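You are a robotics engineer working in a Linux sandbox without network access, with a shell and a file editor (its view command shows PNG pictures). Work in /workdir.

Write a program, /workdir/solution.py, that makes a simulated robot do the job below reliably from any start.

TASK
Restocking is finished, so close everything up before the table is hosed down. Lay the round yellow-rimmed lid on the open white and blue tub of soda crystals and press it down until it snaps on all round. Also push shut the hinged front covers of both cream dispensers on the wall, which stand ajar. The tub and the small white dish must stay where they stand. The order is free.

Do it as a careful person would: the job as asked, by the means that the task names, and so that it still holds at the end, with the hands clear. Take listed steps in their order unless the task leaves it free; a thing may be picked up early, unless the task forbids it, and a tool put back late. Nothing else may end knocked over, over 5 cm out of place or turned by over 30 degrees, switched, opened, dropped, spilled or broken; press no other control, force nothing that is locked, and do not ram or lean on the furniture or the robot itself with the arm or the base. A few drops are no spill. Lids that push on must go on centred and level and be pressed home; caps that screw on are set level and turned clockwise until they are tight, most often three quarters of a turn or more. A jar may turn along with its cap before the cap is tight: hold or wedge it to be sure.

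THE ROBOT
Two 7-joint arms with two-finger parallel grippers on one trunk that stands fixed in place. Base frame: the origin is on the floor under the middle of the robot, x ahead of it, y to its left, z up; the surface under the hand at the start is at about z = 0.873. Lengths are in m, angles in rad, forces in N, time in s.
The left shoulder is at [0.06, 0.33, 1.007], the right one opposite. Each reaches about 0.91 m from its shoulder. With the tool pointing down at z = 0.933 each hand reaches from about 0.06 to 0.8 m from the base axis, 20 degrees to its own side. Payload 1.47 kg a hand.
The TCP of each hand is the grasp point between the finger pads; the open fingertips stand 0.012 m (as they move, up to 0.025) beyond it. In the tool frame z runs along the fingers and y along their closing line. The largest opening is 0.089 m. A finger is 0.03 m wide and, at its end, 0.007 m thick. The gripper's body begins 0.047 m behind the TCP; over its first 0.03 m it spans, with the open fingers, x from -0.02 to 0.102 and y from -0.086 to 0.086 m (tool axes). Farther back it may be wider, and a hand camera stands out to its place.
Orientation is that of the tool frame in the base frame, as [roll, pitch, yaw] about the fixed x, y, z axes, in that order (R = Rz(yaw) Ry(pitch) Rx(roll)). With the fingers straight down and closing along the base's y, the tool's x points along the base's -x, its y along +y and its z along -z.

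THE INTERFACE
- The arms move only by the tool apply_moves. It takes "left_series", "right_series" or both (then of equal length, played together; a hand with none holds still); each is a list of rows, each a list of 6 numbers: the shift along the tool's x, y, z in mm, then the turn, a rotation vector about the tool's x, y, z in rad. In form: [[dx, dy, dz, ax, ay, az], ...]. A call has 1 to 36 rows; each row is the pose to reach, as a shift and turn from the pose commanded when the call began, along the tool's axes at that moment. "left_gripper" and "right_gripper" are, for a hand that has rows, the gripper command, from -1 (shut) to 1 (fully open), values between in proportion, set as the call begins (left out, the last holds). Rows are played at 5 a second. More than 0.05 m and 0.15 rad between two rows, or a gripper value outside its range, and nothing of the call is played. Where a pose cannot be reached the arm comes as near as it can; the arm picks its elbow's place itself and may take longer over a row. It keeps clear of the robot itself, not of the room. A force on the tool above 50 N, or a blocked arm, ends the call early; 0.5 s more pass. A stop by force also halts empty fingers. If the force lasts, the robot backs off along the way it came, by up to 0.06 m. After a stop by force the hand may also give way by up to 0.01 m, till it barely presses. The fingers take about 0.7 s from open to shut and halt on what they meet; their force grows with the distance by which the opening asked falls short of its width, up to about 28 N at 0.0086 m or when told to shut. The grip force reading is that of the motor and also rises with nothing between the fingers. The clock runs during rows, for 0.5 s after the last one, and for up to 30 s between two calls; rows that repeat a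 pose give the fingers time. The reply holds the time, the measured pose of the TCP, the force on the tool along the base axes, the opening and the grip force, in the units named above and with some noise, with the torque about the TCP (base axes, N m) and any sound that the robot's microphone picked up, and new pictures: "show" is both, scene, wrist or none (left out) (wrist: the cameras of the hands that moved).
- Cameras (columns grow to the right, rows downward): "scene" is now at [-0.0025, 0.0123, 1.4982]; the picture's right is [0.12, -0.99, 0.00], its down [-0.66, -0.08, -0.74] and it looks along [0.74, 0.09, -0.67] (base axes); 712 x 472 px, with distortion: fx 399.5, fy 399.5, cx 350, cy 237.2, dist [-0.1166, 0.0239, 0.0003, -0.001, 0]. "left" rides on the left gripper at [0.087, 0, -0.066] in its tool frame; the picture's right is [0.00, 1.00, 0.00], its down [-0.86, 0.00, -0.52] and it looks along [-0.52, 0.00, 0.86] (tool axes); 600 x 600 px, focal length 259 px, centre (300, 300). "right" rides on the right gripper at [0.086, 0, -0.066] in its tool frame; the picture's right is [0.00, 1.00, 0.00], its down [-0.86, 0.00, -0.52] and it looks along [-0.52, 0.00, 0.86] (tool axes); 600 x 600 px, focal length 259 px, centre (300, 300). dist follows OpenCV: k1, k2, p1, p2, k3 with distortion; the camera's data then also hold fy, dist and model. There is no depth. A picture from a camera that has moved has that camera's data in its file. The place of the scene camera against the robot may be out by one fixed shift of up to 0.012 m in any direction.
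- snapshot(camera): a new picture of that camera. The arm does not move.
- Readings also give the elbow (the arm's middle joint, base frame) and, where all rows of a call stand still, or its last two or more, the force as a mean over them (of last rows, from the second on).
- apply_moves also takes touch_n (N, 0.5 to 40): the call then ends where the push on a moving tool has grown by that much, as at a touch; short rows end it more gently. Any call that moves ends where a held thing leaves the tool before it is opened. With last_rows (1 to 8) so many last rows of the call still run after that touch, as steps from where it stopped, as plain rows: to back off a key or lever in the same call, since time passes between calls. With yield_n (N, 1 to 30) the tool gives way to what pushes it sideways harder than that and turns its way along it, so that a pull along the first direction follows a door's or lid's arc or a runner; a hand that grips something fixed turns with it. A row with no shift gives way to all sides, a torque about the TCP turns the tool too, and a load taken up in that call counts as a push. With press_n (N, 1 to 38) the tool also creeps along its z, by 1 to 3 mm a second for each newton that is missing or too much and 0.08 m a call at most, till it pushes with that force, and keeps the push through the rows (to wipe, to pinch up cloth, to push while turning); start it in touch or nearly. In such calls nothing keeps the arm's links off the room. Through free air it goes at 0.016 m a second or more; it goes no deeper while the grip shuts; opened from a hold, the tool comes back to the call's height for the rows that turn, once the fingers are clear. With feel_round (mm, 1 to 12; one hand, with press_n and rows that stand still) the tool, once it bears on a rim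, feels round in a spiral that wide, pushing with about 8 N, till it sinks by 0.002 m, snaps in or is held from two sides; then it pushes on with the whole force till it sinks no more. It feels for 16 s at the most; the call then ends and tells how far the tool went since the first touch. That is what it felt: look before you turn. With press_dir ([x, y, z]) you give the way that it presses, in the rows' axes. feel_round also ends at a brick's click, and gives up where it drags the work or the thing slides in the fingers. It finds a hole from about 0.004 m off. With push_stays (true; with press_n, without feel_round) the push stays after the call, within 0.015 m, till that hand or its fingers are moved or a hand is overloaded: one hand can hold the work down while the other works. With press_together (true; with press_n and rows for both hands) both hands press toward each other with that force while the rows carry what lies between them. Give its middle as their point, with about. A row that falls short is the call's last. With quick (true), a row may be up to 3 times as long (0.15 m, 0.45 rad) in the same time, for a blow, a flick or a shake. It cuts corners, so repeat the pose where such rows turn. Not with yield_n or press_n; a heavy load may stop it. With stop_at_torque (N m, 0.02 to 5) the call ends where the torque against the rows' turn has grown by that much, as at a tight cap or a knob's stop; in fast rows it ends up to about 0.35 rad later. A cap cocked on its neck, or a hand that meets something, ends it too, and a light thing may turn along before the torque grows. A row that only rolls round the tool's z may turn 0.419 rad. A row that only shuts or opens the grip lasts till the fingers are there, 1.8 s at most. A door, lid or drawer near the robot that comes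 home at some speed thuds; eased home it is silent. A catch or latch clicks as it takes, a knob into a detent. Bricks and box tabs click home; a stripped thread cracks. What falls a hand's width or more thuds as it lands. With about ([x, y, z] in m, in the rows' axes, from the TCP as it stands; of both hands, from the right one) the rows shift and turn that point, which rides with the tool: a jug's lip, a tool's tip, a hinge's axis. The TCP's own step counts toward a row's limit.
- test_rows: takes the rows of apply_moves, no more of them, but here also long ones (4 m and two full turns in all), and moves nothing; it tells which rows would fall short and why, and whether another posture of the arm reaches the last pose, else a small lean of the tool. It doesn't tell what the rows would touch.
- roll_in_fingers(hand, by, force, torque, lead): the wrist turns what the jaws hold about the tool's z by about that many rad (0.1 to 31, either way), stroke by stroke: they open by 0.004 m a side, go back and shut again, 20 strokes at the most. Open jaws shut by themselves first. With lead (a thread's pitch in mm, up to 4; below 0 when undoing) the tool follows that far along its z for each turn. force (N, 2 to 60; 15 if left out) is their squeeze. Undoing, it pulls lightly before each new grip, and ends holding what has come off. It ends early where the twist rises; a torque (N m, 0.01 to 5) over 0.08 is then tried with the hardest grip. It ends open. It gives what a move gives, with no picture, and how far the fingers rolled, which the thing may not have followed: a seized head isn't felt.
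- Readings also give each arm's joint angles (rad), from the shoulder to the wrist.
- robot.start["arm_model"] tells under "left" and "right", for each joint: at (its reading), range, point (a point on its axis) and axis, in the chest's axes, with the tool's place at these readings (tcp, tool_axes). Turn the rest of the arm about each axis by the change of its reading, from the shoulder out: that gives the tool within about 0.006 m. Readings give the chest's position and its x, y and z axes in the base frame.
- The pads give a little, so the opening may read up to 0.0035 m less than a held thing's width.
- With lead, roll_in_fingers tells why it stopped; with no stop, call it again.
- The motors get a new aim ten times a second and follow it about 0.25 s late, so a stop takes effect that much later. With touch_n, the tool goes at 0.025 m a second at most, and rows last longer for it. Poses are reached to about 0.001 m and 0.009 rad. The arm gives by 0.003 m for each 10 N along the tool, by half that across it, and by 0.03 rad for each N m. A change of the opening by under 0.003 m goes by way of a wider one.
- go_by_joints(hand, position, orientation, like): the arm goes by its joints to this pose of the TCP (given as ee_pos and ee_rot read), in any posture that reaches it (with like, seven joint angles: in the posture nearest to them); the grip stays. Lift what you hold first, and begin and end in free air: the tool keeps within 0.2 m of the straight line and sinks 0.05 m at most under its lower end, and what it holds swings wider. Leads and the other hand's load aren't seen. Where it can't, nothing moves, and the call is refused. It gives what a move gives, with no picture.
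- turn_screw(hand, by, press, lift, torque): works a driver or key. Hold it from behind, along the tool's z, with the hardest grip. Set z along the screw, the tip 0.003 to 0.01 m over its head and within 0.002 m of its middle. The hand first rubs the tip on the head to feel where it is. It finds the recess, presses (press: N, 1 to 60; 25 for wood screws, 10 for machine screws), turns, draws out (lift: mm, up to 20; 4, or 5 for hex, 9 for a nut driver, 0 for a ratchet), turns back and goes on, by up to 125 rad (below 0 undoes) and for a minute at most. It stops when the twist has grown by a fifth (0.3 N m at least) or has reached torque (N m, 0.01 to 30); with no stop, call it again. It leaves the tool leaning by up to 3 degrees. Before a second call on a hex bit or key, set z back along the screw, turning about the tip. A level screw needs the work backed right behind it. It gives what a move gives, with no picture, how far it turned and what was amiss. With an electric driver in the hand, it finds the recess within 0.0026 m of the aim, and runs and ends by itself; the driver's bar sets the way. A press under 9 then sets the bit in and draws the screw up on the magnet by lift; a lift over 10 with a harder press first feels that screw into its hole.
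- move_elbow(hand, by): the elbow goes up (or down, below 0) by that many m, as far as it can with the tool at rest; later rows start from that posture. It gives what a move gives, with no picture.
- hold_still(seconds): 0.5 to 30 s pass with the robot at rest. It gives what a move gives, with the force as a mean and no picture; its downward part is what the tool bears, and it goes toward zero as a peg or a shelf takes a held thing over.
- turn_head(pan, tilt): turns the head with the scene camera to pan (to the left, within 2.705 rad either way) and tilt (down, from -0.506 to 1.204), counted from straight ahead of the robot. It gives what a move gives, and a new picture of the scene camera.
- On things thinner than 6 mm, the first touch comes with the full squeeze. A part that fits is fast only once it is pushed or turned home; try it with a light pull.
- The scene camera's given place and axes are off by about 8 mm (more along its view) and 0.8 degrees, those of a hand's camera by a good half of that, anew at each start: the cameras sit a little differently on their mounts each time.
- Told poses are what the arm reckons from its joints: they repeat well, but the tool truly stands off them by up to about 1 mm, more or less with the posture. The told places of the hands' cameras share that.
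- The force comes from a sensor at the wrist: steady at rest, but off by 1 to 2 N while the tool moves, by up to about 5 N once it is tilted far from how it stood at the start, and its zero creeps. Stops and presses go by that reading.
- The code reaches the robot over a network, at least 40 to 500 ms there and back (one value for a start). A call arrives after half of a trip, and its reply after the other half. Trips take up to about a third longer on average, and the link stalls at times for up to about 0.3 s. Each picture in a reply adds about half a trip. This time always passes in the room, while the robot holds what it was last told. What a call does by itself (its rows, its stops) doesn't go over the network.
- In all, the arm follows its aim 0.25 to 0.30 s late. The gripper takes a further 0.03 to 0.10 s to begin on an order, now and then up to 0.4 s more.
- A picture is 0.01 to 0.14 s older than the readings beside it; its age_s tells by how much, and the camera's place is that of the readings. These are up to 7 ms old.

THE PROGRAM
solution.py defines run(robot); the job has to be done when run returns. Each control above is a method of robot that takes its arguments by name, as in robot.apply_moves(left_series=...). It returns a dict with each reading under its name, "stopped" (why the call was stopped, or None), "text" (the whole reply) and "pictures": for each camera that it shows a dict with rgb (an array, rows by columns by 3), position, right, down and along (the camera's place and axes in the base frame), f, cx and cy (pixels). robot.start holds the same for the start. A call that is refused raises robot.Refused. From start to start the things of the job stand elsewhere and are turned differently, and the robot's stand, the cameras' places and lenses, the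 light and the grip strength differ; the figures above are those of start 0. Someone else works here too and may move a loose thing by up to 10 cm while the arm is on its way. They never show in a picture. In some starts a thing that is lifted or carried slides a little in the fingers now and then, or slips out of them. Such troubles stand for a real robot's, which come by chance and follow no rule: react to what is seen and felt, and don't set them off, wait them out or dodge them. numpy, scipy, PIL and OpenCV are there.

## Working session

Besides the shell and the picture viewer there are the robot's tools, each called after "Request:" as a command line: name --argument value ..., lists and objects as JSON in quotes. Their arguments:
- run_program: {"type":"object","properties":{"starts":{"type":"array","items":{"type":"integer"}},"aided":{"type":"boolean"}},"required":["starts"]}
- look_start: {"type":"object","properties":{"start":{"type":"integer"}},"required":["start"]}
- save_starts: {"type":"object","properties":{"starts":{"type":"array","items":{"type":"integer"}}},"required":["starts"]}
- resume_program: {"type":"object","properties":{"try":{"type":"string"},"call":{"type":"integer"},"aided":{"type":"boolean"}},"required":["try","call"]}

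Start 0 reads:
clock: 0.0
left_ee_pos: [0.2495, 0.3008, 1.3079]
left_ee_rot: [3.141, -0.002, 3.14]
left_contact_force: [0.0, 0.0, 0.0]
left_torque: [0.0, 0.0, 0.0]
left_grip_width: 0.0889
left_grasp_force: 0.0
left_joint angles: [1.026, -0.627, -0.309, 1.447, -0.237, 2.285, -2.527]
left_elbow: [0.006, 0.4511, 1.274]
right_ee_pos: [0.32, 0.0056, 1.3066]
right_ee_rot: [-3.141, -0.002, 3.14]
right_contact_force: [0.0, 0.0, 0.0]
right_torque: [0.0, 0.0, 0.0]
right_grip_width: 0.0889
right_grasp_force: 0.1
right_joint angles: [0.775, 0.361, 0.314, 0.469, -0.148, 2.323, -2.171]
right_elbow: [0.1561, -0.213, 1.2642]
chest position: [-0.0002, 0.0001, 1.0069]
chest axes: [[1.0, -0.0002, 0.0], [0.0002, 1.0, 0.0], [0.0, 0.0, 1.0]]
head pan, tilt: [0.122, 0.735]
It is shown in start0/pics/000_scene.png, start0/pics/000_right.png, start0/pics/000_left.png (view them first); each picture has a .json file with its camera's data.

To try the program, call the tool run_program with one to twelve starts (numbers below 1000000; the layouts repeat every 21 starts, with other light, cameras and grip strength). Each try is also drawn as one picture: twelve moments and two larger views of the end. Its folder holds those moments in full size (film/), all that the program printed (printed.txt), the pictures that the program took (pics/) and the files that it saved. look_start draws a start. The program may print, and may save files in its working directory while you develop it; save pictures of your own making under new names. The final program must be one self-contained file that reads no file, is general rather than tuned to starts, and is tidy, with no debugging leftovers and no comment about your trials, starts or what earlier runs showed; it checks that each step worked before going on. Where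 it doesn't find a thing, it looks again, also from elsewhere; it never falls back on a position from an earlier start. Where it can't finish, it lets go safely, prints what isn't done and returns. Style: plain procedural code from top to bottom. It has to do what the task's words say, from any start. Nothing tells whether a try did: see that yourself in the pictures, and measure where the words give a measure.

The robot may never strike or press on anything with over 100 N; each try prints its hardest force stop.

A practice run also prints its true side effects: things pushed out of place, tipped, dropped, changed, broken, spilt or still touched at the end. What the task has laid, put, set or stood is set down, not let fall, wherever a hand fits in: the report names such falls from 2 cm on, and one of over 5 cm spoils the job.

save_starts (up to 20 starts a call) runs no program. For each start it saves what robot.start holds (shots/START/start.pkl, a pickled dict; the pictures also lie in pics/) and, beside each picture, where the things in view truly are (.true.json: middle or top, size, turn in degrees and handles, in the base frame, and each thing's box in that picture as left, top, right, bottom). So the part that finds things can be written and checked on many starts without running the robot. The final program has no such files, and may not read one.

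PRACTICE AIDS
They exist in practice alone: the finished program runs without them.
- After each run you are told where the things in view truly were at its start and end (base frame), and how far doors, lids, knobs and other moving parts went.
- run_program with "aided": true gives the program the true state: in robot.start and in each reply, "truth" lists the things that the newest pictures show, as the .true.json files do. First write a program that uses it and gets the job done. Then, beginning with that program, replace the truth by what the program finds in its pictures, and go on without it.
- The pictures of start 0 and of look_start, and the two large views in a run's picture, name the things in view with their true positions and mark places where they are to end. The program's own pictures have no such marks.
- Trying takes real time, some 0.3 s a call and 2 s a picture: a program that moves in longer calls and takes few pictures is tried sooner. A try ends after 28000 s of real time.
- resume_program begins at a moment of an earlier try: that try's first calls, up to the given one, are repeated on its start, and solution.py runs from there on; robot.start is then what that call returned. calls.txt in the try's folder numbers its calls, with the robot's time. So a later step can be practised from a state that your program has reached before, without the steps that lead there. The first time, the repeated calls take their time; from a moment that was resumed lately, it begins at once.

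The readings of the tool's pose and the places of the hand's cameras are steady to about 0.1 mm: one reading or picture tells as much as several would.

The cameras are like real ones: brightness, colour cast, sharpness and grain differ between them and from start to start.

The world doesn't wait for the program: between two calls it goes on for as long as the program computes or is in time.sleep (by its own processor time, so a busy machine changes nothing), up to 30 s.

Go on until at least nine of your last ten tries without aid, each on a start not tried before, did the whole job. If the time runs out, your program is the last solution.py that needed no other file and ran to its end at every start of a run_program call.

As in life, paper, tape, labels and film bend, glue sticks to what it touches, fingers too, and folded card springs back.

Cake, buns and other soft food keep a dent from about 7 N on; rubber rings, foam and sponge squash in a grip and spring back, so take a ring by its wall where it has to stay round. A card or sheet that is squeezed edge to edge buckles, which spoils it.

```bash
cd /workdir; ls -laR . | head -50; cat start0/pics/*.json | head -150
```

```text
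.:
total 16
drwxr-xr-x  4 agent agent 4096 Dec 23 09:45 .
drwxr-xr-x 22 root  root  4096 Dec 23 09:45 ..
drwxr-xr-x  2 agent agent 4096 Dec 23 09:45 pics
drwxr-xr-x  3 agent agent 4096 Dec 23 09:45 start0

./pics:
total 8
drwxr-xr-x 2 agent agent 4096 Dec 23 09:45 .
drwxr-xr-x 4 agent agent 4096 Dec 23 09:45 ..

./start0:
total 12
drwxr-xr-x 3 agent agent 4096 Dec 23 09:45 .
drwxr-xr-x 4 agent agent 4096 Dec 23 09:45 ..
drwxr-xr-x 2 agent agent 4096 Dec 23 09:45 pics

./start0/pics:
total 1316
drwxr-xr-x 2 agent agent   4096 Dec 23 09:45 .
drwxr-xr-x 3 agent agent   4096 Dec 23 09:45 ..
-rw-r--r-- 1 agent agent    196 Jan  1  1970 000_left.json
-rw-r--r-- 1 agent agent 467268 Jan  1  1970 000_left.png
-rw-r--r-- 1 agent agent    197 Jan  1  1970 000_right.json
-rw-r--r-- 1 agent agent 436633 Jan  1  1970 000_right.png
-rw-r--r-- 1 agent agent    276 Jan  1  1970 000_scene.json
-rw-r--r-- 1 agent agent 416706 Jan  1  1970 000_scene.png
{"position": [0.1633, 0.3008, 1.3733], "right": [0.002, 1.0, -0.0004], "down": [0.8563, -0.0015, 0.5165], "along": [0.5165, -0.0013, -0.8563], "f": 258.6, "cx": 300.0, "cy": 300.0, "age_s": 0.029}{"position": [0.2338, 0.0061, 1.3727], "right": [0.0031, 1.0, -0.0007], "down": [0.8563, -0.0023, 0.5164], "along": [0.5164, -0.0023, -0.8563], "f": 258.6, "cx": 300.0, "cy": 300.0, "age_s": 0.029}{"position": [-0.0025, 0.0123, 1.4982], "right": [0.1224, -0.9925, 0.0], "down": [-0.6648, -0.082, -0.7425], "along": [0.7369, 0.0909, -0.6699], "f": 399.5, "cx": 350.0, "cy": 237.2, "fy": 399.5, "dist": [-0.1166, 0.0239, 0.0003, -0.001, 0], "model": "radial", "age_s": 0.021}
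```

View /workdir/start0/pics/000_scene.png

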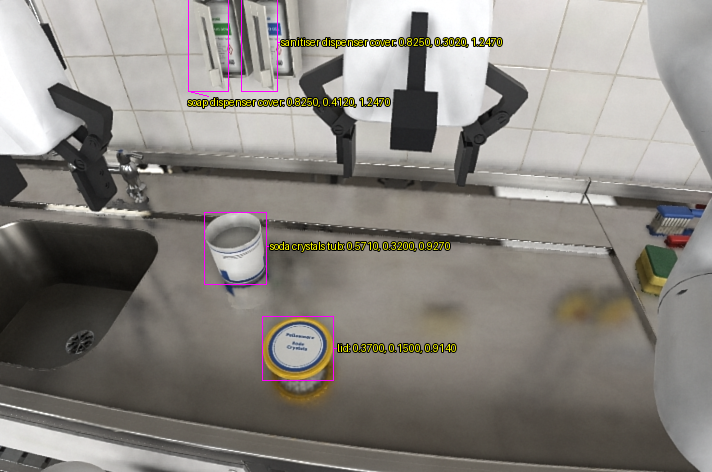

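View /workdir/start0/pics/000_right.png

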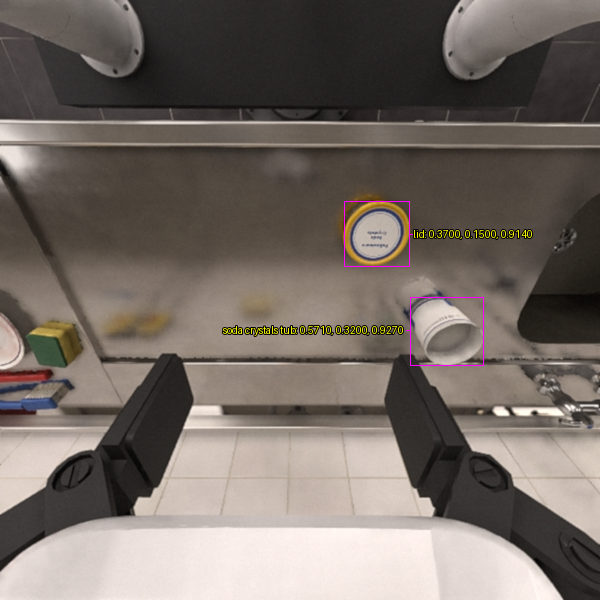

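View /workdir/start0/pics/000_left.png

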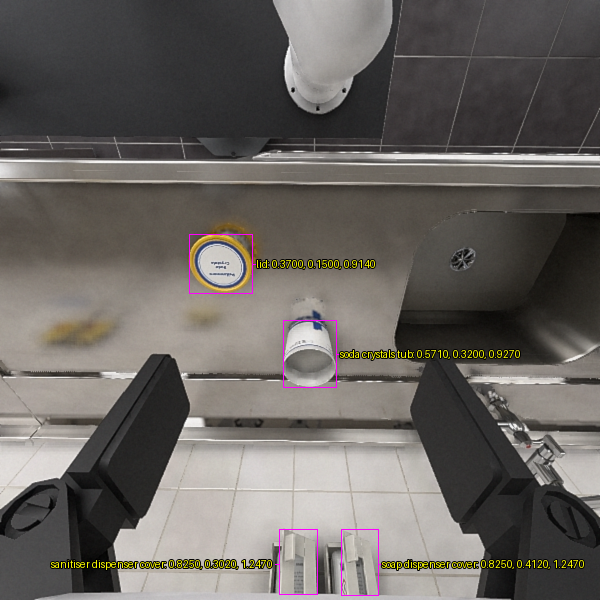

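Request:
save_starts --starts '[0,1,2,3,4,5,6,7,8,9,10,11,12,13,14,15,16,17,18,19]'

```text
shots/0: start.pkl, pics/000_scene.true.json, pics/000_right.true.json, pics/000_left.true.json
start 1: the simulator could not run this start; take another
shots/2: start.pkl, pics/000_scene.true.json, pics/000_right.true.json, pics/000_left.true.json
shots/3: start.pkl, pics/000_scene.true.json, pics/000_right.true.json, pics/000_left.true.json
shots/4: start.pkl, pics/000_scene.true.json, pics/000_right.true.json, pics/000_left.true.json
shots/5: start.pkl, pics/000_scene.true.json, pics/000_right.true.json, pics/000_left.true.json
shots/6: start.pkl, pics/000_scene.true.json, pics/000_right.true.json, pics/000_left.true.json
shots/7: start.pkl, pics/000_scene.true.json, pics/000_right.true.json, pics/000_left.true.json
shots/8: start.pkl, pics/000_scene.true.json, pics/000_right.true.json, pics/000_left.true.json
shots/9: start.pkl, pics/000_scene.true.json, pics/000_right.true.json, pics/000_left.true.json
shots/10: start.pkl, pics/000_scene.true.json, pics/000_right.true.json, pics/000_left.true.json
shots/11: start.pkl, pics/000_scene.true.json, pics/000_right.true.json, pics/000_left.true.json
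shots/12: start.pkl, pics/000_scene.true.json, pics/000_right.true.json, pics/000_left.true.json
shots/13: start.pkl, pics/000_scene.true.json, pics/000_right.true.json, pics/000_left.true.json
shots/14: start.pkl, pics/000_scene.true.json, pics/000_right.true.json, pics/000_left.true.json
shots/15: start.pkl, pics/000_scene.true.json, pics/000_right.true.json, pics/000_left.true.json
shots/16: start.pkl, pics/000_scene.true.json, pics/000_right.true.json, pics/000_left.true.json
shots/17: start.pkl, pics/000_scene.true.json, pics/000_right.true.json, pics/000_left.true.json
shots/18: start.pkl, pics/000_scene.true.json, pics/000_right.true.json, pics/000_left.true.json
shots/19: start.pkl, pics/000_scene.true.json, pics/000_right.true.json, pics/000_left.true.json
```

```bash
cd /workdir; ls -R shots | head -40; nproc; free -g; python3 -c "import cv2, scipy, numpy, sys; print(cv2.__version__, scipy.__version__, numpy.__version__, sys.version)"; pip list 2>/dev/null
```

```text
shots:
0
10
11
12
13
14
15
16
17
18
19
2
3
4
5
6
7
8
9

shots/0:
pics
start.pkl

shots/0/pics:
000_left.json
000_left.png
000_left.true.json
000_right.json
000_right.png
000_right.true.json
000_scene.json
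000_scene.png
000_scene.true.json

shots/10:
pics
start.pkl

2
               total        used        free      shared  buff/cache   available
Mem:               3           0           3           0           0           3
Swap:              0           0           0
4.12.0 1.16.1 2.3.5 3.13.15 (main, Aug  5 2026, 12:25:43) [GCC 15.3.0]
```

```bash
cd /workdir; cat shots/0/pics/000_scene.true.json; echo; cat shots/0/pics/000_left.true.json; echo; python3 -c "
import pickle
d=pickle.load(open('shots/0/start.pkl','rb'))
for k,v in d.items():
    if k=='pictures':
        for c,p in v.items():
            print(c,{a:(b if a!='rgb' else b.shape) for a,b in p.items()})
    else: print(k,':',v)
"
```

```text
{"time_s": 0.0, "things": [{"name": "sanitiser dispenser cover", "centre": [0.825, 0.302, 1.247], "handles": [[0.793, 0.288, 1.198]], "moves": "turns", "axis": [0.0, 0.0, -1.0], "pivot": [0.858, 0.336, 1.25], "now": 45.0, "shut_open": [0.0, 110.0], "box": [241, -2, 277, 91]}, {"name": "soda crystals tub", "centre": [0.571, 0.32, 0.927], "size": [0.11, 0.11, 0.107], "yaw": 66.0, "tilt": 0, "foot_top_z": [0.873, 0.98], "box": [204, 212, 266, 284]}, {"name": "soap dispenser cover", "centre": [0.825, 0.412, 1.247], "handles": [[0.793, 0.398, 1.198]], "moves": "turns", "axis": [0.0, 0.0, -1.0], "pivot": [0.858, 0.446, 1.25], "now": 45.0, "shut_open": [0.0, 110.0], "box": [188, -1, 228, 91]}, {"name": "lid", "centre": [0.37, 0.15, 0.914], "size": [0.118, 0.118, 0.01], "yaw": -90.0, "tilt": 0, "foot_top_z": [0.909, 0.918], "box": [262, 316, 333, 380]}]}
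{"time_s": 0.0, "things": [{"name": "sanitiser dispenser cover", "centre": [0.825, 0.302, 1.247], "handles": [[0.793, 0.288, 1.198]], "moves": "turns", "axis": [0.0, 0.0, -1.0], "pivot": [0.858, 0.336, 1.25], "now": 45.0, "shut_open": [0.0, 110.0], "box": [279, 529, 317, 594]}, {"name": "soda crystals tub", "centre": [0.571, 0.32, 0.927], "size": [0.11, 0.11, 0.107], "yaw": 66.0, "tilt": 0, "foot_top_z": [0.873, 0.98], "box": [283, 320, 336, 387]}, {"name": "soap dispenser cover", "centre": [0.825, 0.412, 1.247], "handles": [[0.793, 0.398, 1.198]], "moves": "turns", "axis": [0.0, 0.0, -1.0], "pivot": [0.858, 0.446, 1.25], "now": 45.0, "shut_open": [0.0, 110.0], "box": [341, 529, 378, 595]}, {"name": "lid", "centre": [0.37, 0.15, 0.914], "size": [0.118, 0.118, 0.01], "yaw": -90.0, "tilt": 0, "foot_top_z": [0.909, 0.918], "box": [189, 234, 252, 293]}]}
stopped : None
text : clock: 0.0
left_ee_pos: [0.2495, 0.3008, 1.3079]
left_ee_rot: [3.141, -0.002, 3.14]
left_contact_force: [0.0, 0.0, 0.0]
left_torque: [0.0, 0.0, 0.0]
left_grip_width: 0.0889
left_grasp_force: 0.0
left_joint angles: [1.026, -0.627, -0.309, 1.447, -0.237, 2.285, -2.527]
left_elbow: [0.006, 0.4511, 1.274]
right_ee_pos: [0.32, 0.0056, 1.3066]
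right_ee_rot: [-3.141, -0.002, 3.14]
right_contact_force: [0.0, 0.0, 0.0]
right_torque: [0.0, 0.0, 0.0]
right_grip_width: 0.0889
right_grasp_force: 0.1
right_joint angles: [0.775, 0.361, 0.314, 0.469, -0.148, 2.323, -2.171]
right_elbow: [0.1561, -0.213, 1.2642]
chest position: [-0.0002, 0.0001, 1.0069]
chest axes: [[1.0, -0.0002, 0.0], [0.0002, 1.0, 0.0], [0.0, 0.0, 1.0]]
head pan, tilt: [0.122, 0.735]
clock : 0.0
left_ee_pos : [0.2495, 0.3008, 1.3079]
left_ee_rot : [3.141, -0.002, 3.14]
left_contact_force : [0.0, 0.0, 0.0]
left_torque : [0.0, 0.0, 0.0]
left_grip_width : 0.0889
left_grasp_force : 0.0
left_joint angles : [1.026, -0.627, -0.309, 1.447, -0.237, 2.285, -2.527]
left_elbow : [0.006, 0.4511, 1.274]
right_ee_pos : [0.32, 0.0056, 1.3066]
right_ee_rot : [-3.141, -0.002, 3.14]
right_contact_force : [0.0, 0.0, 0.0]
right_torque : [0.0, 0.0, 0.0]
right_grip_width : 0.0889
right_grasp_force : 0.1
right_joint angles : [0.775, 0.361, 0.314, 0.469, -0.148, 2.323, -2.171]
right_elbow : [0.1561, -0.213, 1.2642]
chest position : [-0.0002, 0.0001, 1.0069]
chest axes : [[1.0, -0.0002, 0.0], [0.0002, 1.0, 0.0], [0.0, 0.0, 1.0]]
head pan, tilt : [0.122, 0.735]
scene {'position': array([-0.0025,  0.0123,  1.4982]), 'right': array([ 0.1224, -0.9925,  0.    ]), 'down': array([-0.6648, -0.082 , -0.7425]), 'along': array([ 0.7369,  0.0909, -0.6699]), 'f': 399.5, 'cx': 350.0, 'cy': 237.2, 'fy': 399.5, 'dist': array([-0.1166,  0.0239,  0.0003, -0.001 ,  0.    ]), 'model': 'radial', 'age_s': 0.021, 'rgb': (472, 712, 3)}
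right {'position': array([0.2338, 0.0061, 1.3727]), 'right': array([ 3.1e-03,  1.0e+00, -7.0e-04]), 'down': array([ 0.8563, -0.0023,  0.5164]), 'along': array([ 0.5164, -0.0023, -0.8563]), 'f': 258.6, 'cx': 300.0, 'cy': 300.0, 'age_s': 0.029, 'rgb': (600, 600, 3)}
left {'position': array([0.1633, 0.3008, 1.3733]), 'right': array([ 2.e-03,  1.e+00, -4.e-04]), 'down': array([ 0.8563, -0.0015,  0.5165]), 'along': array([ 0.5165, -0.0013, -0.8563]), 'f': 258.6, 'cx': 300.0, 'cy': 300.0, 'age_s': 0.029, 'rgb': (600, 600, 3)}
arm_model : {'left': {'at': [1.02573, -0.6264, -0.30927, 1.44688, -0.23824, 2.28533, -2.52776], 'range': [[-3.05433, 3.05433], [-2.02458, 2.05949], [-3.05433, 3.05433], [-0.05236, 3.15905], [-3.05433, 3.05433], [-1.65806, 3.10669], [-3.05433, 3.05433]], 'point': [[0.06, 0.33, 0.0], [0.06, 0.33, 0.0], [-0.029, 0.4769, 0.2374], [0.0056, 0.4505, 0.2667], [0.1875, 0.3444, 0.5477], [0.1875, 0.3444, 0.5477], [0.2495, 0.3007, 0.4506]], 'axis': [[0.0, 0.0, -1.0], [0.8551, 0.5184, 0.0], [0.3039, -0.5013, -0.8102], [0.6867, 0.7047, -0.1784], [-0.6178, 0.4363, -0.6542], [0.5769, 0.8168, 0.0], [0.0011, -0.0008, 1.0]], 'slides': [False, False, False, False, False, False, False], 'tcp': [0.2493, 0.3008, 0.3008], 'tool_axes': [[-1.0, 0.001, 0.0011], [0.001, 1.0, 0.0008], [-0.0011, 0.0008, -1.0]]}, 'right': {'at': [0.77562, 0.36041, 0.31468, 0.4688, -0.14853, 2.32391, -2.17032], 'range': [[-3.05433, 3.05433], [-2.02458, 2.05949], [-3.05433, 3.05433], [-0.05236, 3.15905], [-3.05433, 3.05433], [-1.65806, 3.10669], [-3.05433, 3.05433]], 'point': [[0.06, -0.33, 0.0], [0.06, -0.33, 0.0], [0.1338, -0.2576, 0.2742], [0.1558, -0.2133, 0.2566], [0.2774, -0.057, 0.5465], [0.2774, -0.057, 0.5465], [0.3202, 0.0057, 0.4495]], 'axis': [[0.0, 0.0, 1.0], [-0.7002, 0.714, 0.0], [0.2518,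 0.247, 0.9357], [-0.8726, 0.4761, 0.1092], [0.4138, 0.6016, 0.6833], [-0.8245, 0.5658, 0.0011], [-0.0014, 0.0, -1.0]], 'slides': [False, False, False, False, False, False, False], 'tcp': [0.32, 0.0057, 0.2997], 'tool_axes': [[-1.0, 0.0018, 0.0014], [0.0018, 1.0, 0.0], [-0.0014, 0.0, -1.0]]}}
```

Request:
save_starts --starts '[20,21,22,43]'

```text
shots/20: start.pkl, pics/000_scene.true.json, pics/000_right.true.json, pics/000_left.true.json
shots/21: start.pkl, pics/000_scene.true.json, pics/000_right.true.json, pics/000_left.true.json
start 22: the simulator could not run this start; take another
start 43: the simulator could not run this start; take another
```

```bash
cd /workdir; mkdir -p dev; cat > dev/summ.py <<'E'
import pickle, json, glob, os, numpy as np, cv2
ss=sorted(int(s) for s in os.listdir('shots'))
for s in ss:
    d=pickle.load(open(f'shots/{s}/start.pkl','rb'))
    th={}
    for c in ['scene','left','right']:
        for t in json.load(open(f'shots/{s}/pics/000_{c}.true.json'))['things']:
            th.setdefault(t['name'],t).setdefault('cams',[]).append(c[0])
    print(s,d['left_ee_pos'],d['left_ee_rot'],d['right_ee_pos'],d['right_ee_rot'],d['head pan, tilt'],d['chest position'],d['pictures']['scene']['rgb'].shape,d['pictures']['scene']['f'],d['pictures']['left']['f'])
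    for n in sorted(th):
        t=th[n]
        print('    ',{k:v for k,v in t.items() if k not in('box','moves','shut_open')})
ims=[]
for s in ss:
    d=pickle.load(open(f'shots/{s}/start.pkl','rb'))
    im=d['pictures']['scene']['rgb'][:,:,::-1].copy()
    im=cv2.resize(im,(534,354))
    cv2.putText(im,str(s),(5,30),0,1,(0,0,255),2)
    ims.append(im)
while len(ims)%12: ims.append(ims[0]*0)
for k in range(len(ims)//12):
    cv2.imwrite(f'dev/m{k}.png',np.vstack([np.hstack(ims[k*12+i*3:k*12+i*3+3]) for i in range(4)]))
E
python3 dev/summ.py
```

```text
0 [0.2495, 0.3008, 1.3079] [3.141, -0.002, 3.14] [0.32, 0.0056, 1.3066] [-3.141, -0.002, 3.14] [0.122, 0.735] [-0.0002, 0.0001, 1.0069] (472, 712, 3) 399.5 258.6
     {'name': 'lid', 'centre': [0.37, 0.15, 0.914], 'size': [0.118, 0.118, 0.01], 'yaw': -90.0, 'tilt': 0, 'foot_top_z': [0.909, 0.918], 'cams': ['s', 'l', 'r']}
     {'name': 'sanitiser dispenser cover', 'centre': [0.825, 0.302, 1.247], 'handles': [[0.793, 0.288, 1.198]], 'axis': [0.0, 0.0, -1.0], 'pivot': [0.858, 0.336, 1.25], 'now': 45.0, 'cams': ['s', 'l', 'r']}
     {'name': 'soap dispenser cover', 'centre': [0.825, 0.412, 1.247], 'handles': [[0.793, 0.398, 1.198]], 'axis': [0.0, 0.0, -1.0], 'pivot': [0.858, 0.446, 1.25], 'now': 45.0, 'cams': ['s', 'l', 'r']}
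     {'name': 'soda crystals tub', 'centre': [0.571, 0.32, 0.927], 'size': [0.11, 0.11, 0.107], 'yaw': 66.0, 'tilt': 0, 'foot_top_z': [0.873, 0.98], 'cams': ['s', 'l', 'r']}
2 [0.2163, 0.237, 1.3077] [3.14, -0.002, -3.14] [0.3276, -0.3308, 1.2292] [-3.141, 0.0, -3.141] [0.607, 0.714] [-0.0001, -0.0, 1.0068] (472, 712, 3) 364.6 258.6
     {'name': 'lid', 'centre': [0.37, 0.2, 0.914], 'size': [0.118, 0.118, 0.01], 'yaw': -90.0, 'tilt': 0, 'foot_top_z': [0.909, 0.918], 'cams': ['s', 'l', 'r']}
     {'name': 'ramekin', 'centre': [0.37, 0.2, 0.894], 'size': [0.087, 0.087, 0.042], 'yaw': -90.0, 'tilt': 0, 'foot_top_z': [0.873, 0.915], 'cams': ['s', 'l', 'r']}
     {'name': 'sanitiser dispenser cover', 'centre': [0.825, 0.352, 1.247], 'handles': [[0.793, 0.338, 1.198]], 'axis': [0.0, 0.0, -1.0], 'pivot': [0.858, 0.386, 1.25], 'now': 45.0, 'cams': ['s', 'l', 'r']}
     {'name': 'soap dispenser cover', 'centre': [0.825, 0.462, 1.247], 'handles': [[0.793, 0.448, 1.198]], 'axis': [0.0, 0.0, -1.0], 'pivot': [0.858, 0.496, 1.25], 'now': 45.0, 'cams': ['s', 'l', 'r']}
     {'name': 'soda crystals tub', 'centre': [0.524, 0.42, 0.927], 'size': [0.11, 0.11, 0.107], 'yaw': 7.0, 'tilt': 0, 'foot_top_z': [0.873, 0.98], 'cams': ['s', 'l', 'r']}
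3 [0.2218, 0.3227, 1.3081] [-3.141, 0.0, 3.142] [0.3272, -0.3307, 1.2286] [3.14, 0.0, -3.142] [0.593, 0.614] [0.0, 0.0001, 1.007] (472, 712, 3) 359.9 258.6
     {'name': 'lid', 'centre': [0.37, 0.2, 0.914], 'size': [0.118, 0.118, 0.01], 'yaw': -90.0, 'tilt': 0, 'foot_top_z': [0.909, 0.918], 'cams': ['s', 'l', 'r']}
     {'name': 'sanitiser dispenser cover', 'centre': [0.825, 0.352, 1.247], 'handles': [[0.793, 0.338, 1.198]], 'axis': [0.0, 0.0, -1.0], 'pivot': [0.858, 0.386, 1.25], 'now': 45.0, 'cams': ['s', 'l', 'r']}
     {'name': 'soap dispenser cover', 'centre': [0.825, 0.462, 1.247], 'handles': [[0.793, 0.448, 1.198]], 'axis': [0.0, 0.0, -1.0], 'pivot': [0.858, 0.496, 1.25], 'now': 45.0, 'cams': ['s', 'l', 'r']}
     {'name': 'soda crystals tub', 'centre': [0.511, 0.409, 0.927], 'size': [0.11, 0.11, 0.107], 'yaw': -86.0, 'tilt': 0, 'foot_top_z': [0.873, 0.98], 'cams': ['s', 'l', 'r']}
4 [0.2393, 0.3097, 1.3084] [3.14, 0.002, -3.138] [0.327, -0.3302, 1.2294] [3.142, 0.0, 3.141] [0.337, 0.75] [0.0, -0.0001, 1.0071] (472, 712, 3) 346.3 258.6
     {'name': 'lid', 'centre': [0.37, 0.15, 0.914], 'size': [0.118, 0.118, 0.01], 'yaw': -90.0, 'tilt': 0, 'foot_top_z': [0.909, 0.918], 'cams': ['s', 'l', 'r']}
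     {'name': 'sanitiser dispenser cover', 'centre': [0.825, 0.302, 1.247], 'handles': [[0.793, 0.288, 1.198]], 'axis': [0.0, 0.0, -1.0], 'pivot': [0.858, 0.336, 1.25], 'now': 45.0, 'cams': ['s', 'l', 'r']}
     {'name': 'soap dispenser cover', 'centre': [0.825, 0.412, 1.247], 'handles': [[0.793, 0.398, 1.198]], 'axis': [0.0, 0.0, -1.0], 'pivot': [0.858, 0.446, 1.25], 'now': 45.0, 'cams': ['s', 'l', 'r']}
     {'name': 'soda crystals tub', 'centre': [0.329, 0.446, 0.927], 'size': [0.11, 0.11, 0.107], 'yaw': 170.0, 'tilt': 0, 'foot_top_z': [0.873, 0.98], 'cams': ['s', 'l', 'r']}
5 [0.3196, 0.0254, 1.3084] [3.142, 0.0, -3.138] [0.2464, -0.2041, 1.3081] [3.14, 0.002, 3.142] [-0.445, 0.672] [0.0, 0.0001, 1.0071] (472, 712, 3) 421.0 258.6
     {'name': 'lid', 'centre': [0.37, -0.35, 0.914], 'size': [0.118, 0.118, 0.01], 'yaw': -90.0, 'tilt': 0, 'foot_top_z': [0.909, 0.918], 'cams': ['s', 'l', 'r']}
     {'name': 'sanitiser dispenser cover', 'centre': [0.825, -0.198, 1.247], 'handles': [[0.793, -0.212, 1.198]], 'axis': [0.0, 0.0, -1.0], 'pivot': [0.858, -0.164, 1.25], 'now': 45.0, 'cams': ['s', 'l', 'r']}
     {'name': 'soap dispenser cover', 'centre': [0.825, -0.088, 1.247], 'handles': [[0.793, -0.102, 1.198]], 'axis': [0.0, 0.0, -1.0], 'pivot': [0.858, -0.054, 1.25], 'now': 45.0, 'cams': ['s', 'l', 'r']}
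     {'name': 'soda crystals tub', 'centre': [0.407, -0.045, 0.927], 'size': [0.11, 0.11, 0.107], 'yaw': -1.0, 'tilt': 0, 'foot_top_z': [0.873, 0.98], 'cams': ['s', 'l', 'r']}
     {'name': 'swing spout', 'centre': [0.57, 0.283, 1.192], 'handles': [[0.55, 0.283, 1.207]], 'axis': [0.0, 0.0, 1.0], 'pivot': [0.715, 0.283, 1.13], 'now': 0.0, 'cams': ['s', 'l', 'r']}
6 [0.2672, 0.2861, 1.308] [3.14, 0.0, -3.14] [0.3203, -0.017, 1.3078] [-3.142, 0.0, 3.14] [0.316, 0.677] [-0.0, -0.0002, 1.0068] (472, 712, 3) 370.1 258.6
     {'name': 'lid', 'centre': [0.37, 0.15, 0.914], 'size': [0.118, 0.118, 0.01], 'yaw': -90.0, 'tilt': 0, 'foot_top_z': [0.909, 0.918], 'cams': ['s', 'l', 'r']}
     {'name': 'sanitiser dispenser cover', 'centre': [0.825, 0.302, 1.247], 'handles': [[0.793, 0.288, 1.198]], 'axis': [0.0, 0.0, -1.0], 'pivot': [0.858, 0.336, 1.25], 'now': 45.0, 'cams': ['s', 'l', 'r']}
     {'name': 'soap dispenser cover', 'centre': [0.825, 0.412, 1.247], 'handles': [[0.793, 0.398, 1.198]], 'axis': [0.0, 0.0, -1.0], 'pivot': [0.858, 0.446, 1.25], 'now': 45.0, 'cams': ['s', 'l', 'r']}
     {'name': 'soda crystals tub', 'centre': [0.419, 0.38, 0.927], 'size': [0.11, 0.11, 0.107], 'yaw': -158.0, 'tilt': 0, 'foot_top_z': [0.873, 0.98], 'cams': ['s', 'l', 'r']}
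7 [0.2662, 0.2867, 1.3076] [3.14, 0.0, 3.142] [0.3194, -0.0265, 1.3084] [3.14, 0.002, 3.142] [0.297, 0.71] [0.0, 0.0001, 1.007] (472, 712, 3) 426.9 258.6
     {'name': 'lid', 'centre': [0.37, 0.15, 0.914], 'size': [0.118, 0.118, 0.01], 'yaw': -90.0, 'tilt': 0, 'foot_top_z': [0.909, 0.918], 'cams': ['s', 'l', 'r']}
     {'name': 'sanitiser dispenser cover', 'centre': [0.825, 0.302, 1.247], 'handles': [[0.793, 0.288, 1.198]], 'axis': [0.0, 0.0, -1.0], 'pivot': [0.858, 0.336, 1.25], 'now': 45.0, 'cams': ['s', 'l', 'r']}
     {'name': 'soap dispenser cover', 'centre': [0.825, 0.412, 1.247], 'handles': [[0.793, 0.398, 1.198]], 'axis': [0.0, 0.0, -1.0], 'pivot': [0.858, 0.446, 1.25], 'now': 45.0, 'cams': ['s', 'l', 'r']}
     {'name': 'soda crystals tub', 'centre': [0.613, 0.253, 0.927], 'size': [0.11, 0.11, 0.107], 'yaw': -139.0, 'tilt': 0, 'foot_top_z': [0.873, 0.98], 'cams': ['s', 'l', 'r']}
8 [0.2375, 0.2147, 1.3076] [3.14, -0.002, 3.14] [0.3206, 0.0014, 1.3074] [-3.14, 0.0, 3.14] [0.049, 0.709] [0.0, 0.0001, 1.007] (472, 712, 3) 404.7 258.6
     {'name': 'lid', 'centre': [0.37, 0.15, 0.914], 'size': [0.118, 0.118, 0.01], 'yaw': -90.0, 'tilt': 0, 'foot_top_z': [0.909, 0.918], 'cams': ['s', 'l', 'r']}
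     {'name': 'sanitiser dispenser cover', 'centre': [0.825, 0.302, 1.247], 'handles': [[0.793, 0.288, 1.198]], 'axis': [0.0, 0.0, -1.0], 'pivot': [0.858, 0.336, 1.25], 'now': 45.0, 'cams': ['s', 'l', 'r']}
     {'name': 'soap dispenser cover', 'centre': [0.825, 0.412, 1.247], 'handles': [[0.793, 0.398, 1.198]], 'axis': [0.0, 0.0, -1.0], 'pivot': [0.858, 0.446, 1.25], 'now': 45.0, 'cams': ['s', 'l', 'r']}
     {'name': 'soda crystals tub', 'centre': [0.616, 0.253, 0.927], 'size': [0.11, 0.11, 0.107], 'yaw': -112.0, 'tilt': 0, 'foot_top_z': [0.873, 0.98], 'cams': ['s', 'l', 'r']}
9 [0.31, 0.0824, 1.3082] [3.142, 0.002, 3.141] [0.2792, -0.1562, 1.3086] [3.14, 0.004, 3.142] [0.045, 0.588] [-0.0, -0.0001, 1.007] (472, 712, 3) 417.1 258.6
     {'name': 'lid', 'centre': [0.37, -0.25, 0.914], 'size': [0.118, 0.118, 0.01], 'yaw': -90.0, 'tilt': 0, 'foot_top_z': [0.909, 0.918], 'cams': ['s', 'l', 'r']}
     {'name': 'ramekin', 'centre': [0.37, -0.25, 0.894], 'size': [0.087, 0.087, 0.042], 'yaw': -90.0, 'tilt': 0, 'foot_top_z': [0.873, 0.915], 'cams': ['s', 'l', 'r']}
     {'name': 'sanitiser dispenser cover', 'centre': [0.825, -0.098, 1.247], 'handles': [[0.793, -0.112, 1.198]], 'axis': [0.0, 0.0, -1.0], 'pivot': [0.858, -0.064, 1.25], 'now': 45.0, 'cams': ['s', 'l', 'r']}
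     {'name': 'soap dispenser cover', 'centre': [0.825, 0.012, 1.247], 'handles': [[0.793, -0.002, 1.198]], 'axis': [0.0, 0.0, -1.0], 'pivot': [0.858, 0.046, 1.25], 'now': 45.0, 'cams': ['s', 'l', 'r']}
     {'name': 'soda crystals tub', 'centre': [0.472, 0.057, 0.927], 'size': [0.11, 0.11, 0.107], 'yaw': 45.0, 'tilt': 0, 'foot_top_z': [0.873, 0.98], 'cams': ['s', 'l', 'r']}
     {'name': 'swing spout', 'centre': [0.57, 0.383, 1.192], 'handles': [[0.55, 0.383, 1.207]], 'axis': [0.0, 0.0, 1.0], 'pivot': [0.715, 0.383, 1.13], 'now': 0.0, 'cams': ['s', 'l', 'r']}
10 [0.3082, 0.0872, 1.3079] [3.141, 0.002, 3.142] [0.2763, -0.1616, 1.3321] [3.141, -0.002, -3.142] [-0.145, 0.55] [0.0, -0.0001, 1.007] (472, 712, 3) 408.7 258.6
     {'name': 'lid', 'centre': [0.37, -0.25, 0.914], 'size': [0.118, 0.118, 0.01], 'yaw': -90.0, 'tilt': 0, 'foot_top_z': [0.909, 0.918], 'cams': ['s', 'l', 'r']}
     {'name': 'sanitiser dispenser cover', 'centre': [0.825, -0.098, 1.247], 'handles': [[0.793, -0.112, 1.198]], 'axis': [0.0, 0.0, -1.0], 'pivot': [0.858, -0.064, 1.25], 'now': 45.0, 'cams': ['s', 'l', 'r']}
     {'name': 'soap dispenser cover', 'centre': [0.825, 0.012, 1.247], 'handles': [[0.793, -0.002, 1.198]], 'axis': [0.0, 0.0, -1.0], 'pivot': [0.858, 0.046, 1.25], 'now': 45.0, 'cams': ['s', 'l', 'r']}
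     {'name': 'soda crystals tub', 'centre': [0.503, -0.104, 0.927], 'size': [0.11, 0.11, 0.107], 'yaw': -62.0, 'tilt': 0, 'foot_top_z': [0.873, 0.98], 'cams': ['s', 'l', 'r']}
     {'name': 'spray gun', 'centre': [0.626, 0.383, 1.42], 'handles': [[0.628, 0.383, 1.37]], 'axis': [0.0, 1.0, 0.0], 'pivot': [0.578, 0.383, 1.905], 'now': -0.0, 'cams': ['s', 'l', 'r']}
     {'name': 'swing spout', 'centre': [0.57, 0.383, 1.192], 'handles': [[0.55, 0.383, 1.207]], 'axis': [0.0, 0.0, 1.0], 'pivot': [0.715, 0.383, 1.13], 'now': 0.0, 'cams': ['s', 'l', 'r']}
11 [0.3203, 0.0118, 1.3082] [-3.141, 0.002, 3.14] [0.2842, -0.2695, 1.3078] [3.142, 0.0, 3.139] [-0.106, 0.559] [-0.0001, -0.0001, 1.007] (472, 712, 3) 383.4 258.6
     {'name': 'lid', 'centre': [0.37, -0.35, 0.914], 'size': [0.118, 0.118, 0.01], 'yaw': -90.0, 'tilt': 0, 'foot_top_z': [0.909, 0.918], 'cams': ['s', 'l', 'r']}
     {'name': 'ramekin', 'centre': [0.37, -0.35, 0.894], 'size': [0.087, 0.087, 0.042], 'yaw': -90.0, 'tilt': 0, 'foot_top_z': [0.873, 0.915], 'cams': ['s', 'l', 'r']}
     {'name': 'sanitiser dispenser cover', 'centre': [0.825, -0.198, 1.247], 'handles': [[0.793, -0.212, 1.198]], 'axis': [0.0, 0.0, -1.0], 'pivot': [0.858, -0.164, 1.25], 'now': 45.0, 'cams': ['s', 'l', 'r']}
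     {'name': 'soap dispenser cover', 'centre': [0.825, -0.088, 1.247], 'handles': [[0.793, -0.102, 1.198]], 'axis': [0.0, 0.0, -1.0], 'pivot': [0.858, -0.054, 1.25], 'now': 45.0, 'cams': ['s', 'l', 'r']}
     {'name': 'soda crystals tub', 'centre': [0.53, -0.222, 0.927], 'size': [0.11, 0.11, 0.107], 'yaw': 173.0, 'tilt': 0, 'foot_top_z': [0.873, 0.98], 'cams': ['s', 'l', 'r']}
     {'name': 'spray gun', 'centre': [0.626, 0.283, 1.42], 'handles': [[0.628, 0.283, 1.37]], 'axis': [0.0, 1.0, 0.0], 'pivot': [0.578, 0.283, 1.905], 'now': -0.0, 'cams': ['s', 'l', 'r']}
     {'name': 'swing spout', 'centre': [0.57, 0.283, 1.192], 'handles': [[0.55, 0.283, 1.207]], 'axis': [0.0, 0.0, 1.0], 'pivot': [0.715, 0.283, 1.13], 'now': 0.0, 'cams': ['s', 'l', 'r']}
12 [0.2281, 0.2254, 1.3078] [-3.142, 0.0, -3.141] [0.3205, 0.0018, 1.3078] [3.141, 0.0, 3.141] [0.569, 0.737] [-0.0, 0.0001, 1.0071] (472, 712, 3) 409.9 258.6
     {'name': 'lid', 'centre': [0.37, 0.15, 0.914], 'size': [0.118, 0.118, 0.01], 'yaw': -90.0, 'tilt': 0, 'foot_top_z': [0.909, 0.918], 'cams': ['s', 'l', 'r']}
     {'name': 'sanitiser dispenser cover', 'centre': [0.825, 0.302, 1.247], 'handles': [[0.793, 0.288, 1.198]], 'axis': [0.0, 0.0, -1.0], 'pivot': [0.858, 0.336, 1.25], 'now': 45.0, 'cams': ['s', 'l', 'r']}
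     {'name': 'soap dispenser cover', 'centre': [0.825, 0.412, 1.247], 'handles': [[0.793, 0.398, 1.198]], 'axis': [0.0, 0.0, -1.0], 'pivot': [0.858, 0.446, 1.25], 'now': 45.0, 'cams': ['s', 'l', 'r']}
     {'name': 'soda crystals tub', 'centre': [0.313, 0.45, 0.927], 'size': [0.11, 0.11, 0.107], 'yaw': 9.0, 'tilt': 0, 'foot_top_z': [0.873, 0.98], 'cams': ['s', 'l', 'r']}
13 [0.3198, 0.0199, 1.308] [-3.141, 0.0, -3.141] [0.2498, -0.2, 1.3321] [3.141, 0.002, -3.141] [-0.209, 0.62] [-0.0, -0.0001, 1.0069] (472, 712, 3) 373.1 258.6
     {'name': 'sanitiser dispenser cover', 'centre': [0.825, -0.198, 1.247], 'handles': [[0.793, -0.212, 1.198]], 'axis': [0.0, 0.0, -1.0], 'pivot': [0.858, -0.164, 1.25], 'now': 45.0, 'cams': ['s', 'l', 'r']}
     {'name': 'soap dispenser cover', 'centre': [0.825, -0.088, 1.247], 'handles': [[0.793, -0.102, 1.198]], 'axis': [0.0, 0.0, -1.0], 'pivot': [0.858, -0.054, 1.25], 'now': 45.0, 'cams': ['s', 'l', 'r']}
     {'name': 'soda crystals tub', 'centre': [0.399, -0.17, 0.927], 'size': [0.11, 0.11, 0.107], 'yaw': -151.0, 'tilt': 0, 'foot_top_z': [0.873, 0.98], 'cams': ['s', 'l', 'r']}
     {'name': 'spray gun', 'centre': [0.626, 0.283, 1.42], 'handles': [[0.628, 0.283, 1.37]], 'axis': [0.0, 1.0, 0.0], 'pivot': [0.578, 0.283, 1.905], 'now': -0.0, 'cams': ['s', 'l', 'r']}
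     {'name': 'swing spout', 'centre': [0.57, 0.283, 1.192], 'handles': [[0.55, 0.283, 1.207]], 'axis': [0.0, 0.0, 1.0], 'pivot': [0.715, 0.283, 1.13], 'now': 0.0, 'cams': ['s', 'l', 'r']}
14 [0.3202, 0.0153, 1.3078] [-3.141, 0.0, 3.141] [0.2616, -0.1841, 1.3078] [-3.141, 0.0, -3.14] [-0.44, 0.679] [-0.0, 0.0, 1.007] (472, 712, 3) 359.5 258.6
     {'name': 'lid', 'centre': [0.37, -0.35, 0.914], 'size': [0.118, 0.118, 0.01], 'yaw': -90.0, 'tilt': 0, 'foot_top_z': [0.909, 0.918], 'cams': ['s', 'l', 'r']}
     {'name': 'sanitiser dispenser cover', 'centre': [0.825, -0.198, 1.247], 'handles': [[0.793, -0.212, 1.198]], 'axis': [0.0, 0.0, -1.0], 'pivot': [0.858, -0.164, 1.25], 'now': 45.0, 'cams': ['s', 'l', 'r']}
     {'name': 'soap dispenser cover', 'centre': [0.825, -0.088, 1.247], 'handles': [[0.793, -0.102, 1.198]], 'axis': [0.0, 0.0, -1.0], 'pivot': [0.858, -0.054, 1.25], 'now': 45.0, 'cams': ['s', 'l', 'r']}
     {'name': 'soda crystals tub', 'centre': [0.525, -0.198, 0.927], 'size': [0.11, 0.11, 0.107], 'yaw': 75.0, 'tilt': 0, 'foot_top_z': [0.873, 0.98], 'cams': ['s', 'l', 'r']}
     {'name': 'spray gun', 'centre': [0.626, 0.283, 1.42], 'handles': [[0.628, 0.283, 1.37]], 'axis': [0.0, 1.0, 0.0], 'pivot': [0.578, 0.283, 1.905], 'now': -0.0, 'cams': ['s', 'l', 'r']}
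     {'name': 'swing spout', 'centre': [0.57, 0.283, 1.192], 'handles': [[0.55, 0.283, 1.207]], 'axis': [0.0, 0.0, 1.0], 'pivot': [0.715, 0.283, 1.13], 'now': 0.0, 'cams': ['s', 'l', 'r']}
15 [0.2524, 0.2993, 1.308] [3.14, 0.0, 3.138] [0.3203, -0.0022, 1.3076] [3.141, 0.0, 3.141] [0.143, 0.691] [0.0001, 0.0001, 1.007] (472, 712, 3) 386.7 258.6
     {'name': 'lid', 'centre': [0.37, 0.15, 0.914], 'size': [0.118, 0.118, 0.01], 'yaw': -90.0, 'tilt': 0, 'foot_top_z': [0.909, 0.918], 'cams': ['s', 'l', 'r']}
     {'name': 'sanitiser dispenser cover', 'centre': [0.825, 0.302, 1.247], 'handles': [[0.793, 0.288, 1.198]], 'axis': [0.0, 0.0, -1.0], 'pivot': [0.858, 0.336, 1.25], 'now': 45.0, 'cams': ['s', 'l', 'r']}
     {'name': 'soap dispenser cover', 'centre': [0.825, 0.412, 1.247], 'handles': [[0.793, 0.398, 1.198]], 'axis': [0.0, 0.0, -1.0], 'pivot': [0.858, 0.446, 1.25], 'now': 45.0, 'cams': ['s', 'l', 'r']}
     {'name': 'soda crystals tub', 'centre': [0.604, 0.352, 0.927], 'size': [0.11, 0.11, 0.107], 'yaw': 109.0, 'tilt': 0, 'foot_top_z': [0.873, 0.98], 'cams': ['s', 'l', 'r']}
16 [0.3163, 0.0531, 1.3083] [3.141, 0.002, -3.14] [0.2444, -0.2077, 1.3471] [3.14, 0.002, 3.14] [-0.398, 0.674] [0.0002, 0.0, 1.0069] (472, 712, 3) 375.3 258.6
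     {'name': 'sanitiser dispenser cover', 'centre': [0.825, -0.198, 1.247], 'handles': [[0.793, -0.212, 1.198]], 'axis': [0.0, 0.0, -1.0], 'pivot': [0.858, -0.164, 1.25], 'now': 45.0, 'cams': ['s', 'l', 'r']}
     {'name': 'soap dispenser cover', 'centre': [0.825, -0.088, 1.247], 'handles': [[0.793, -0.102, 1.198]], 'axis': [0.0, 0.0, -1.0], 'pivot': [0.858, -0.054, 1.25], 'now': 45.0, 'cams': ['s', 'l', 'r']}
     {'name': 'soda crystals tub', 'centre': [0.398, -0.155, 0.927], 'size': [0.11, 0.11, 0.107], 'yaw': -64.0, 'tilt': 0, 'foot_top_z': [0.873, 0.98], 'cams': ['s', 'l', 'r']}
     {'name': 'spray gun', 'centre': [0.626, 0.283, 1.42], 'handles': [[0.628, 0.283, 1.37]], 'axis': [0.0, 1.0, 0.0], 'pivot': [0.578, 0.283, 1.905], 'now': -0.0, 'cams': ['s', 'l', 'r']}
     {'name': 'swing spout', 'centre': [0.57, 0.283, 1.192], 'handles': [[0.55, 0.283, 1.207]], 'axis': [0.0, 0.0, 1.0], 'pivot': [0.715, 0.283, 1.13], 'now': 0.0, 'cams': ['s', 'l', 'r']}
17 [0.2224, 0.2305, 1.308] [3.142, 0.0, 3.141] [0.3199, -0.0163, 1.3075] [3.141, 0.0, -3.142] [0.506, 0.628] [0.0, 0.0002, 1.0071] (472, 712, 3) 385.6 258.6
     {'name': 'lid', 'centre': [0.37, 0.15, 0.914], 'size': [0.118, 0.118, 0.01], 'yaw': -90.0, 'tilt': 0, 'foot_top_z': [0.909, 0.918], 'cams': ['s', 'l', 'r']}
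     {'name': 'sanitiser dispenser cover', 'centre': [0.825, 0.302, 1.247], 'handles': [[0.793, 0.288, 1.198]], 'axis': [0.0, 0.0, -1.0], 'pivot': [0.858, 0.336, 1.25], 'now': 45.0, 'cams': ['s', 'l', 'r']}
     {'name': 'soap dispenser cover', 'centre': [0.825, 0.412, 1.247], 'handles': [[0.793, 0.398, 1.198]], 'axis': [0.0, 0.0, -1.0], 'pivot': [0.858, 0.446, 1.25], 'now': 45.0, 'cams': ['s', 'l', 'r']}
     {'name': 'soda crystals tub', 'centre': [0.527, 0.449, 0.927], 'size': [0.11, 0.11, 0.107], 'yaw': 94.0, 'tilt': 0, 'foot_top_z': [0.873, 0.98], 'cams': ['s', 'l', 'r']}
18 [0.3154, 0.0529, 1.308] [-3.141, 0.0, 3.14] [0.2414, -0.2107, 1.308] [-3.142, 0.0, 3.141] [-0.393, 0.595] [0.0001, 0.0001, 1.0068] (472, 712, 3) 406.5 258.6
     {'name': 'lid', 'centre': [0.37, -0.35, 0.914], 'size': [0.118, 0.118, 0.01], 'yaw': -90.0, 'tilt': 0, 'foot_top_z': [0.909, 0.918], 'cams': ['s', 'l', 'r']}
     {'name': 'sanitiser dispenser cover', 'centre': [0.825, -0.198, 1.247], 'handles': [[0.793, -0.212, 1.198]], 'axis': [0.0, 0.0, -1.0], 'pivot': [0.858, -0.164, 1.25], 'now': 45.0, 'cams': ['s', 'l', 'r']}
     {'name': 'soap dispenser cover', 'centre': [0.825, -0.088, 1.247], 'handles': [[0.793, -0.102, 1.198]], 'axis': [0.0, 0.0, -1.0], 'pivot': [0.858, -0.054, 1.25], 'now': 45.0, 'cams': ['s', 'l', 'r']}
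     {'name': 'soda crystals tub', 'centre': [0.542, -0.045, 0.927], 'size': [0.11, 0.11, 0.107], 'yaw': -25.0, 'tilt': 0, 'foot_top_z': [0.873, 0.98], 'cams': ['s', 'l', 'r']}
     {'name': 'spray gun', 'centre': [0.626, 0.283, 1.42], 'handles': [[0.628, 0.283, 1.37]], 'axis': [0.0, 1.0, 0.0], 'pivot': [0.578, 0.283, 1.905], 'now': -0.0, 'cams': ['s', 'l', 'r']}
     {'name': 'swing spout', 'centre': [0.57, 0.283, 1.192], 'handles': [[0.55, 0.283, 1.207]], 'axis': [0.0, 0.0, 1.0], 'pivot': [0.715, 0.283, 1.13], 'now': 0.0, 'cams': ['s', 'l', 'r']}
19 [0.281, 0.2731, 1.3079] [-3.142, 0.0, -3.142] [0.3272, -0.3305, 1.2293] [3.142, 0.002, 3.14] [0.691, 0.637] [0.0002, -0.0, 1.007] (472, 712, 3) 343.8 258.6
     {'name': 'lid', 'centre': [0.37, 0.15, 0.914], 'size': [0.118, 0.118, 0.01], 'yaw': -90.0, 'tilt': 0, 'foot_top_z': [0.909, 0.918], 'cams': ['s', 'l', 'r']}
     {'name': 'ramekin', 'centre': [0.37, 0.15, 0.894], 'size': [0.087, 0.087, 0.042], 'yaw': -90.0, 'tilt': 0, 'foot_top_z': [0.873, 0.915], 'cams': ['s', 'l', 'r']}
     {'name': 'sanitiser dispenser cover', 'centre': [0.825, 0.302, 1.247], 'handles': [[0.793, 0.288, 1.198]], 'axis': [0.0, 0.0, -1.0], 'pivot': [0.858, 0.336, 1.25], 'now': 45.0, 'cams': ['s', 'l', 'r']}
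     {'name': 'soap dispenser cover', 'centre': [0.825, 0.412, 1.247], 'handles': [[0.793, 0.398, 1.198]], 'axis': [0.0, 0.0, -1.0], 'pivot': [0.858, 0.446, 1.25], 'now': 45.0, 'cams': ['s', 'l', 'r']}
     {'name': 'soda crystals tub', 'centre': [0.57, 0.43, 0.927], 'size': [0.11, 0.11, 0.107], 'yaw': 150.0, 'tilt': 0, 'foot_top_z': [0.873, 0.98], 'cams': ['s', 'l', 'r']}
20 [0.3138, 0.0652, 1.3078] [3.141, 0.0, 3.141] [0.2767, -0.161, 1.308] [3.141, 0.003, -3.142] [-0.232, 0.787] [0.0001, -0.0002, 1.007] (472, 712, 3) 320.2 258.6
     {'name': 'lid', 'centre': [0.42, -0.3, 0.914], 'size': [0.118, 0.118, 0.01], 'yaw': -90.0, 'tilt': 0, 'foot_top_z': [0.909, 0.918], 'cams': ['s', 'l', 'r']}
     {'name': 'sanitiser dispenser cover', 'centre': [0.875, -0.148, 1.247], 'handles': [[0.843, -0.162, 1.198]], 'axis': [0.0, 0.0, -1.0], 'pivot': [0.908, -0.114, 1.25], 'now': 45.0, 'cams': ['s', 'l', 'r']}
     {'name': 'soap dispenser cover', 'centre': [0.875, -0.038, 1.247], 'handles': [[0.843, -0.052, 1.198]], 'axis': [0.0, 0.0, -1.0], 'pivot': [0.908, -0.004, 1.25], 'now': 45.0, 'cams': ['s', 'l', 'r']}
     {'name': 'soda crystals tub', 'centre': [0.454, -0.114, 0.927], 'size': [0.11, 0.11, 0.107], 'yaw': -128.0, 'tilt': 0, 'foot_top_z': [0.873, 0.98], 'cams': ['s', 'l', 'r']}
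     {'name': 'swing spout', 'centre': [0.62, 0.333, 1.192], 'handles': [[0.6, 0.333, 1.207]], 'axis': [0.0, 0.0, 1.0], 'pivot': [0.765, 0.333, 1.13], 'now': 0.0, 'cams': ['s', 'l', 'r']}
21 [0.2335, 0.2195, 1.3314] [3.142, 0.0, -3.142] [0.3207, -0.002, 1.3079] [3.142, 0.0, 3.14] [0.482, 0.592] [-0.0001, 0.0001, 1.0068] (472, 712, 3) 401.8 258.6
     {'name': 'lid', 'centre': [0.37, 0.15, 0.914], 'size': [0.118, 0.118, 0.01], 'yaw': -90.0, 'tilt': 0, 'foot_top_z': [0.909, 0.918], 'cams': ['s', 'l', 'r']}
     {'name': 'sanitiser dispenser cover', 'centre': [0.825, 0.302, 1.247], 'handles': [[0.793, 0.288, 1.198]], 'axis': [0.0, 0.0, -1.0], 'pivot': [0.858, 0.336, 1.25], 'now': 45.0, 'cams': ['s', 'l', 'r']}
     {'name': 'soap dispenser cover', 'centre': [0.825, 0.412, 1.247], 'handles': [[0.793, 0.398, 1.198]], 'axis': [0.0, 0.0, -1.0], 'pivot': [0.858, 0.446, 1.25], 'now': 45.0, 'cams': ['s', 'l', 'r']}
     {'name': 'soda crystals tub', 'centre': [0.571, 0.32, 0.927], 'size': [0.11, 0.11, 0.107], 'yaw': 66.0, 'tilt': 0, 'foot_top_z': [0.873, 0.98], 'cams': ['s', 'l', 'r']}
```

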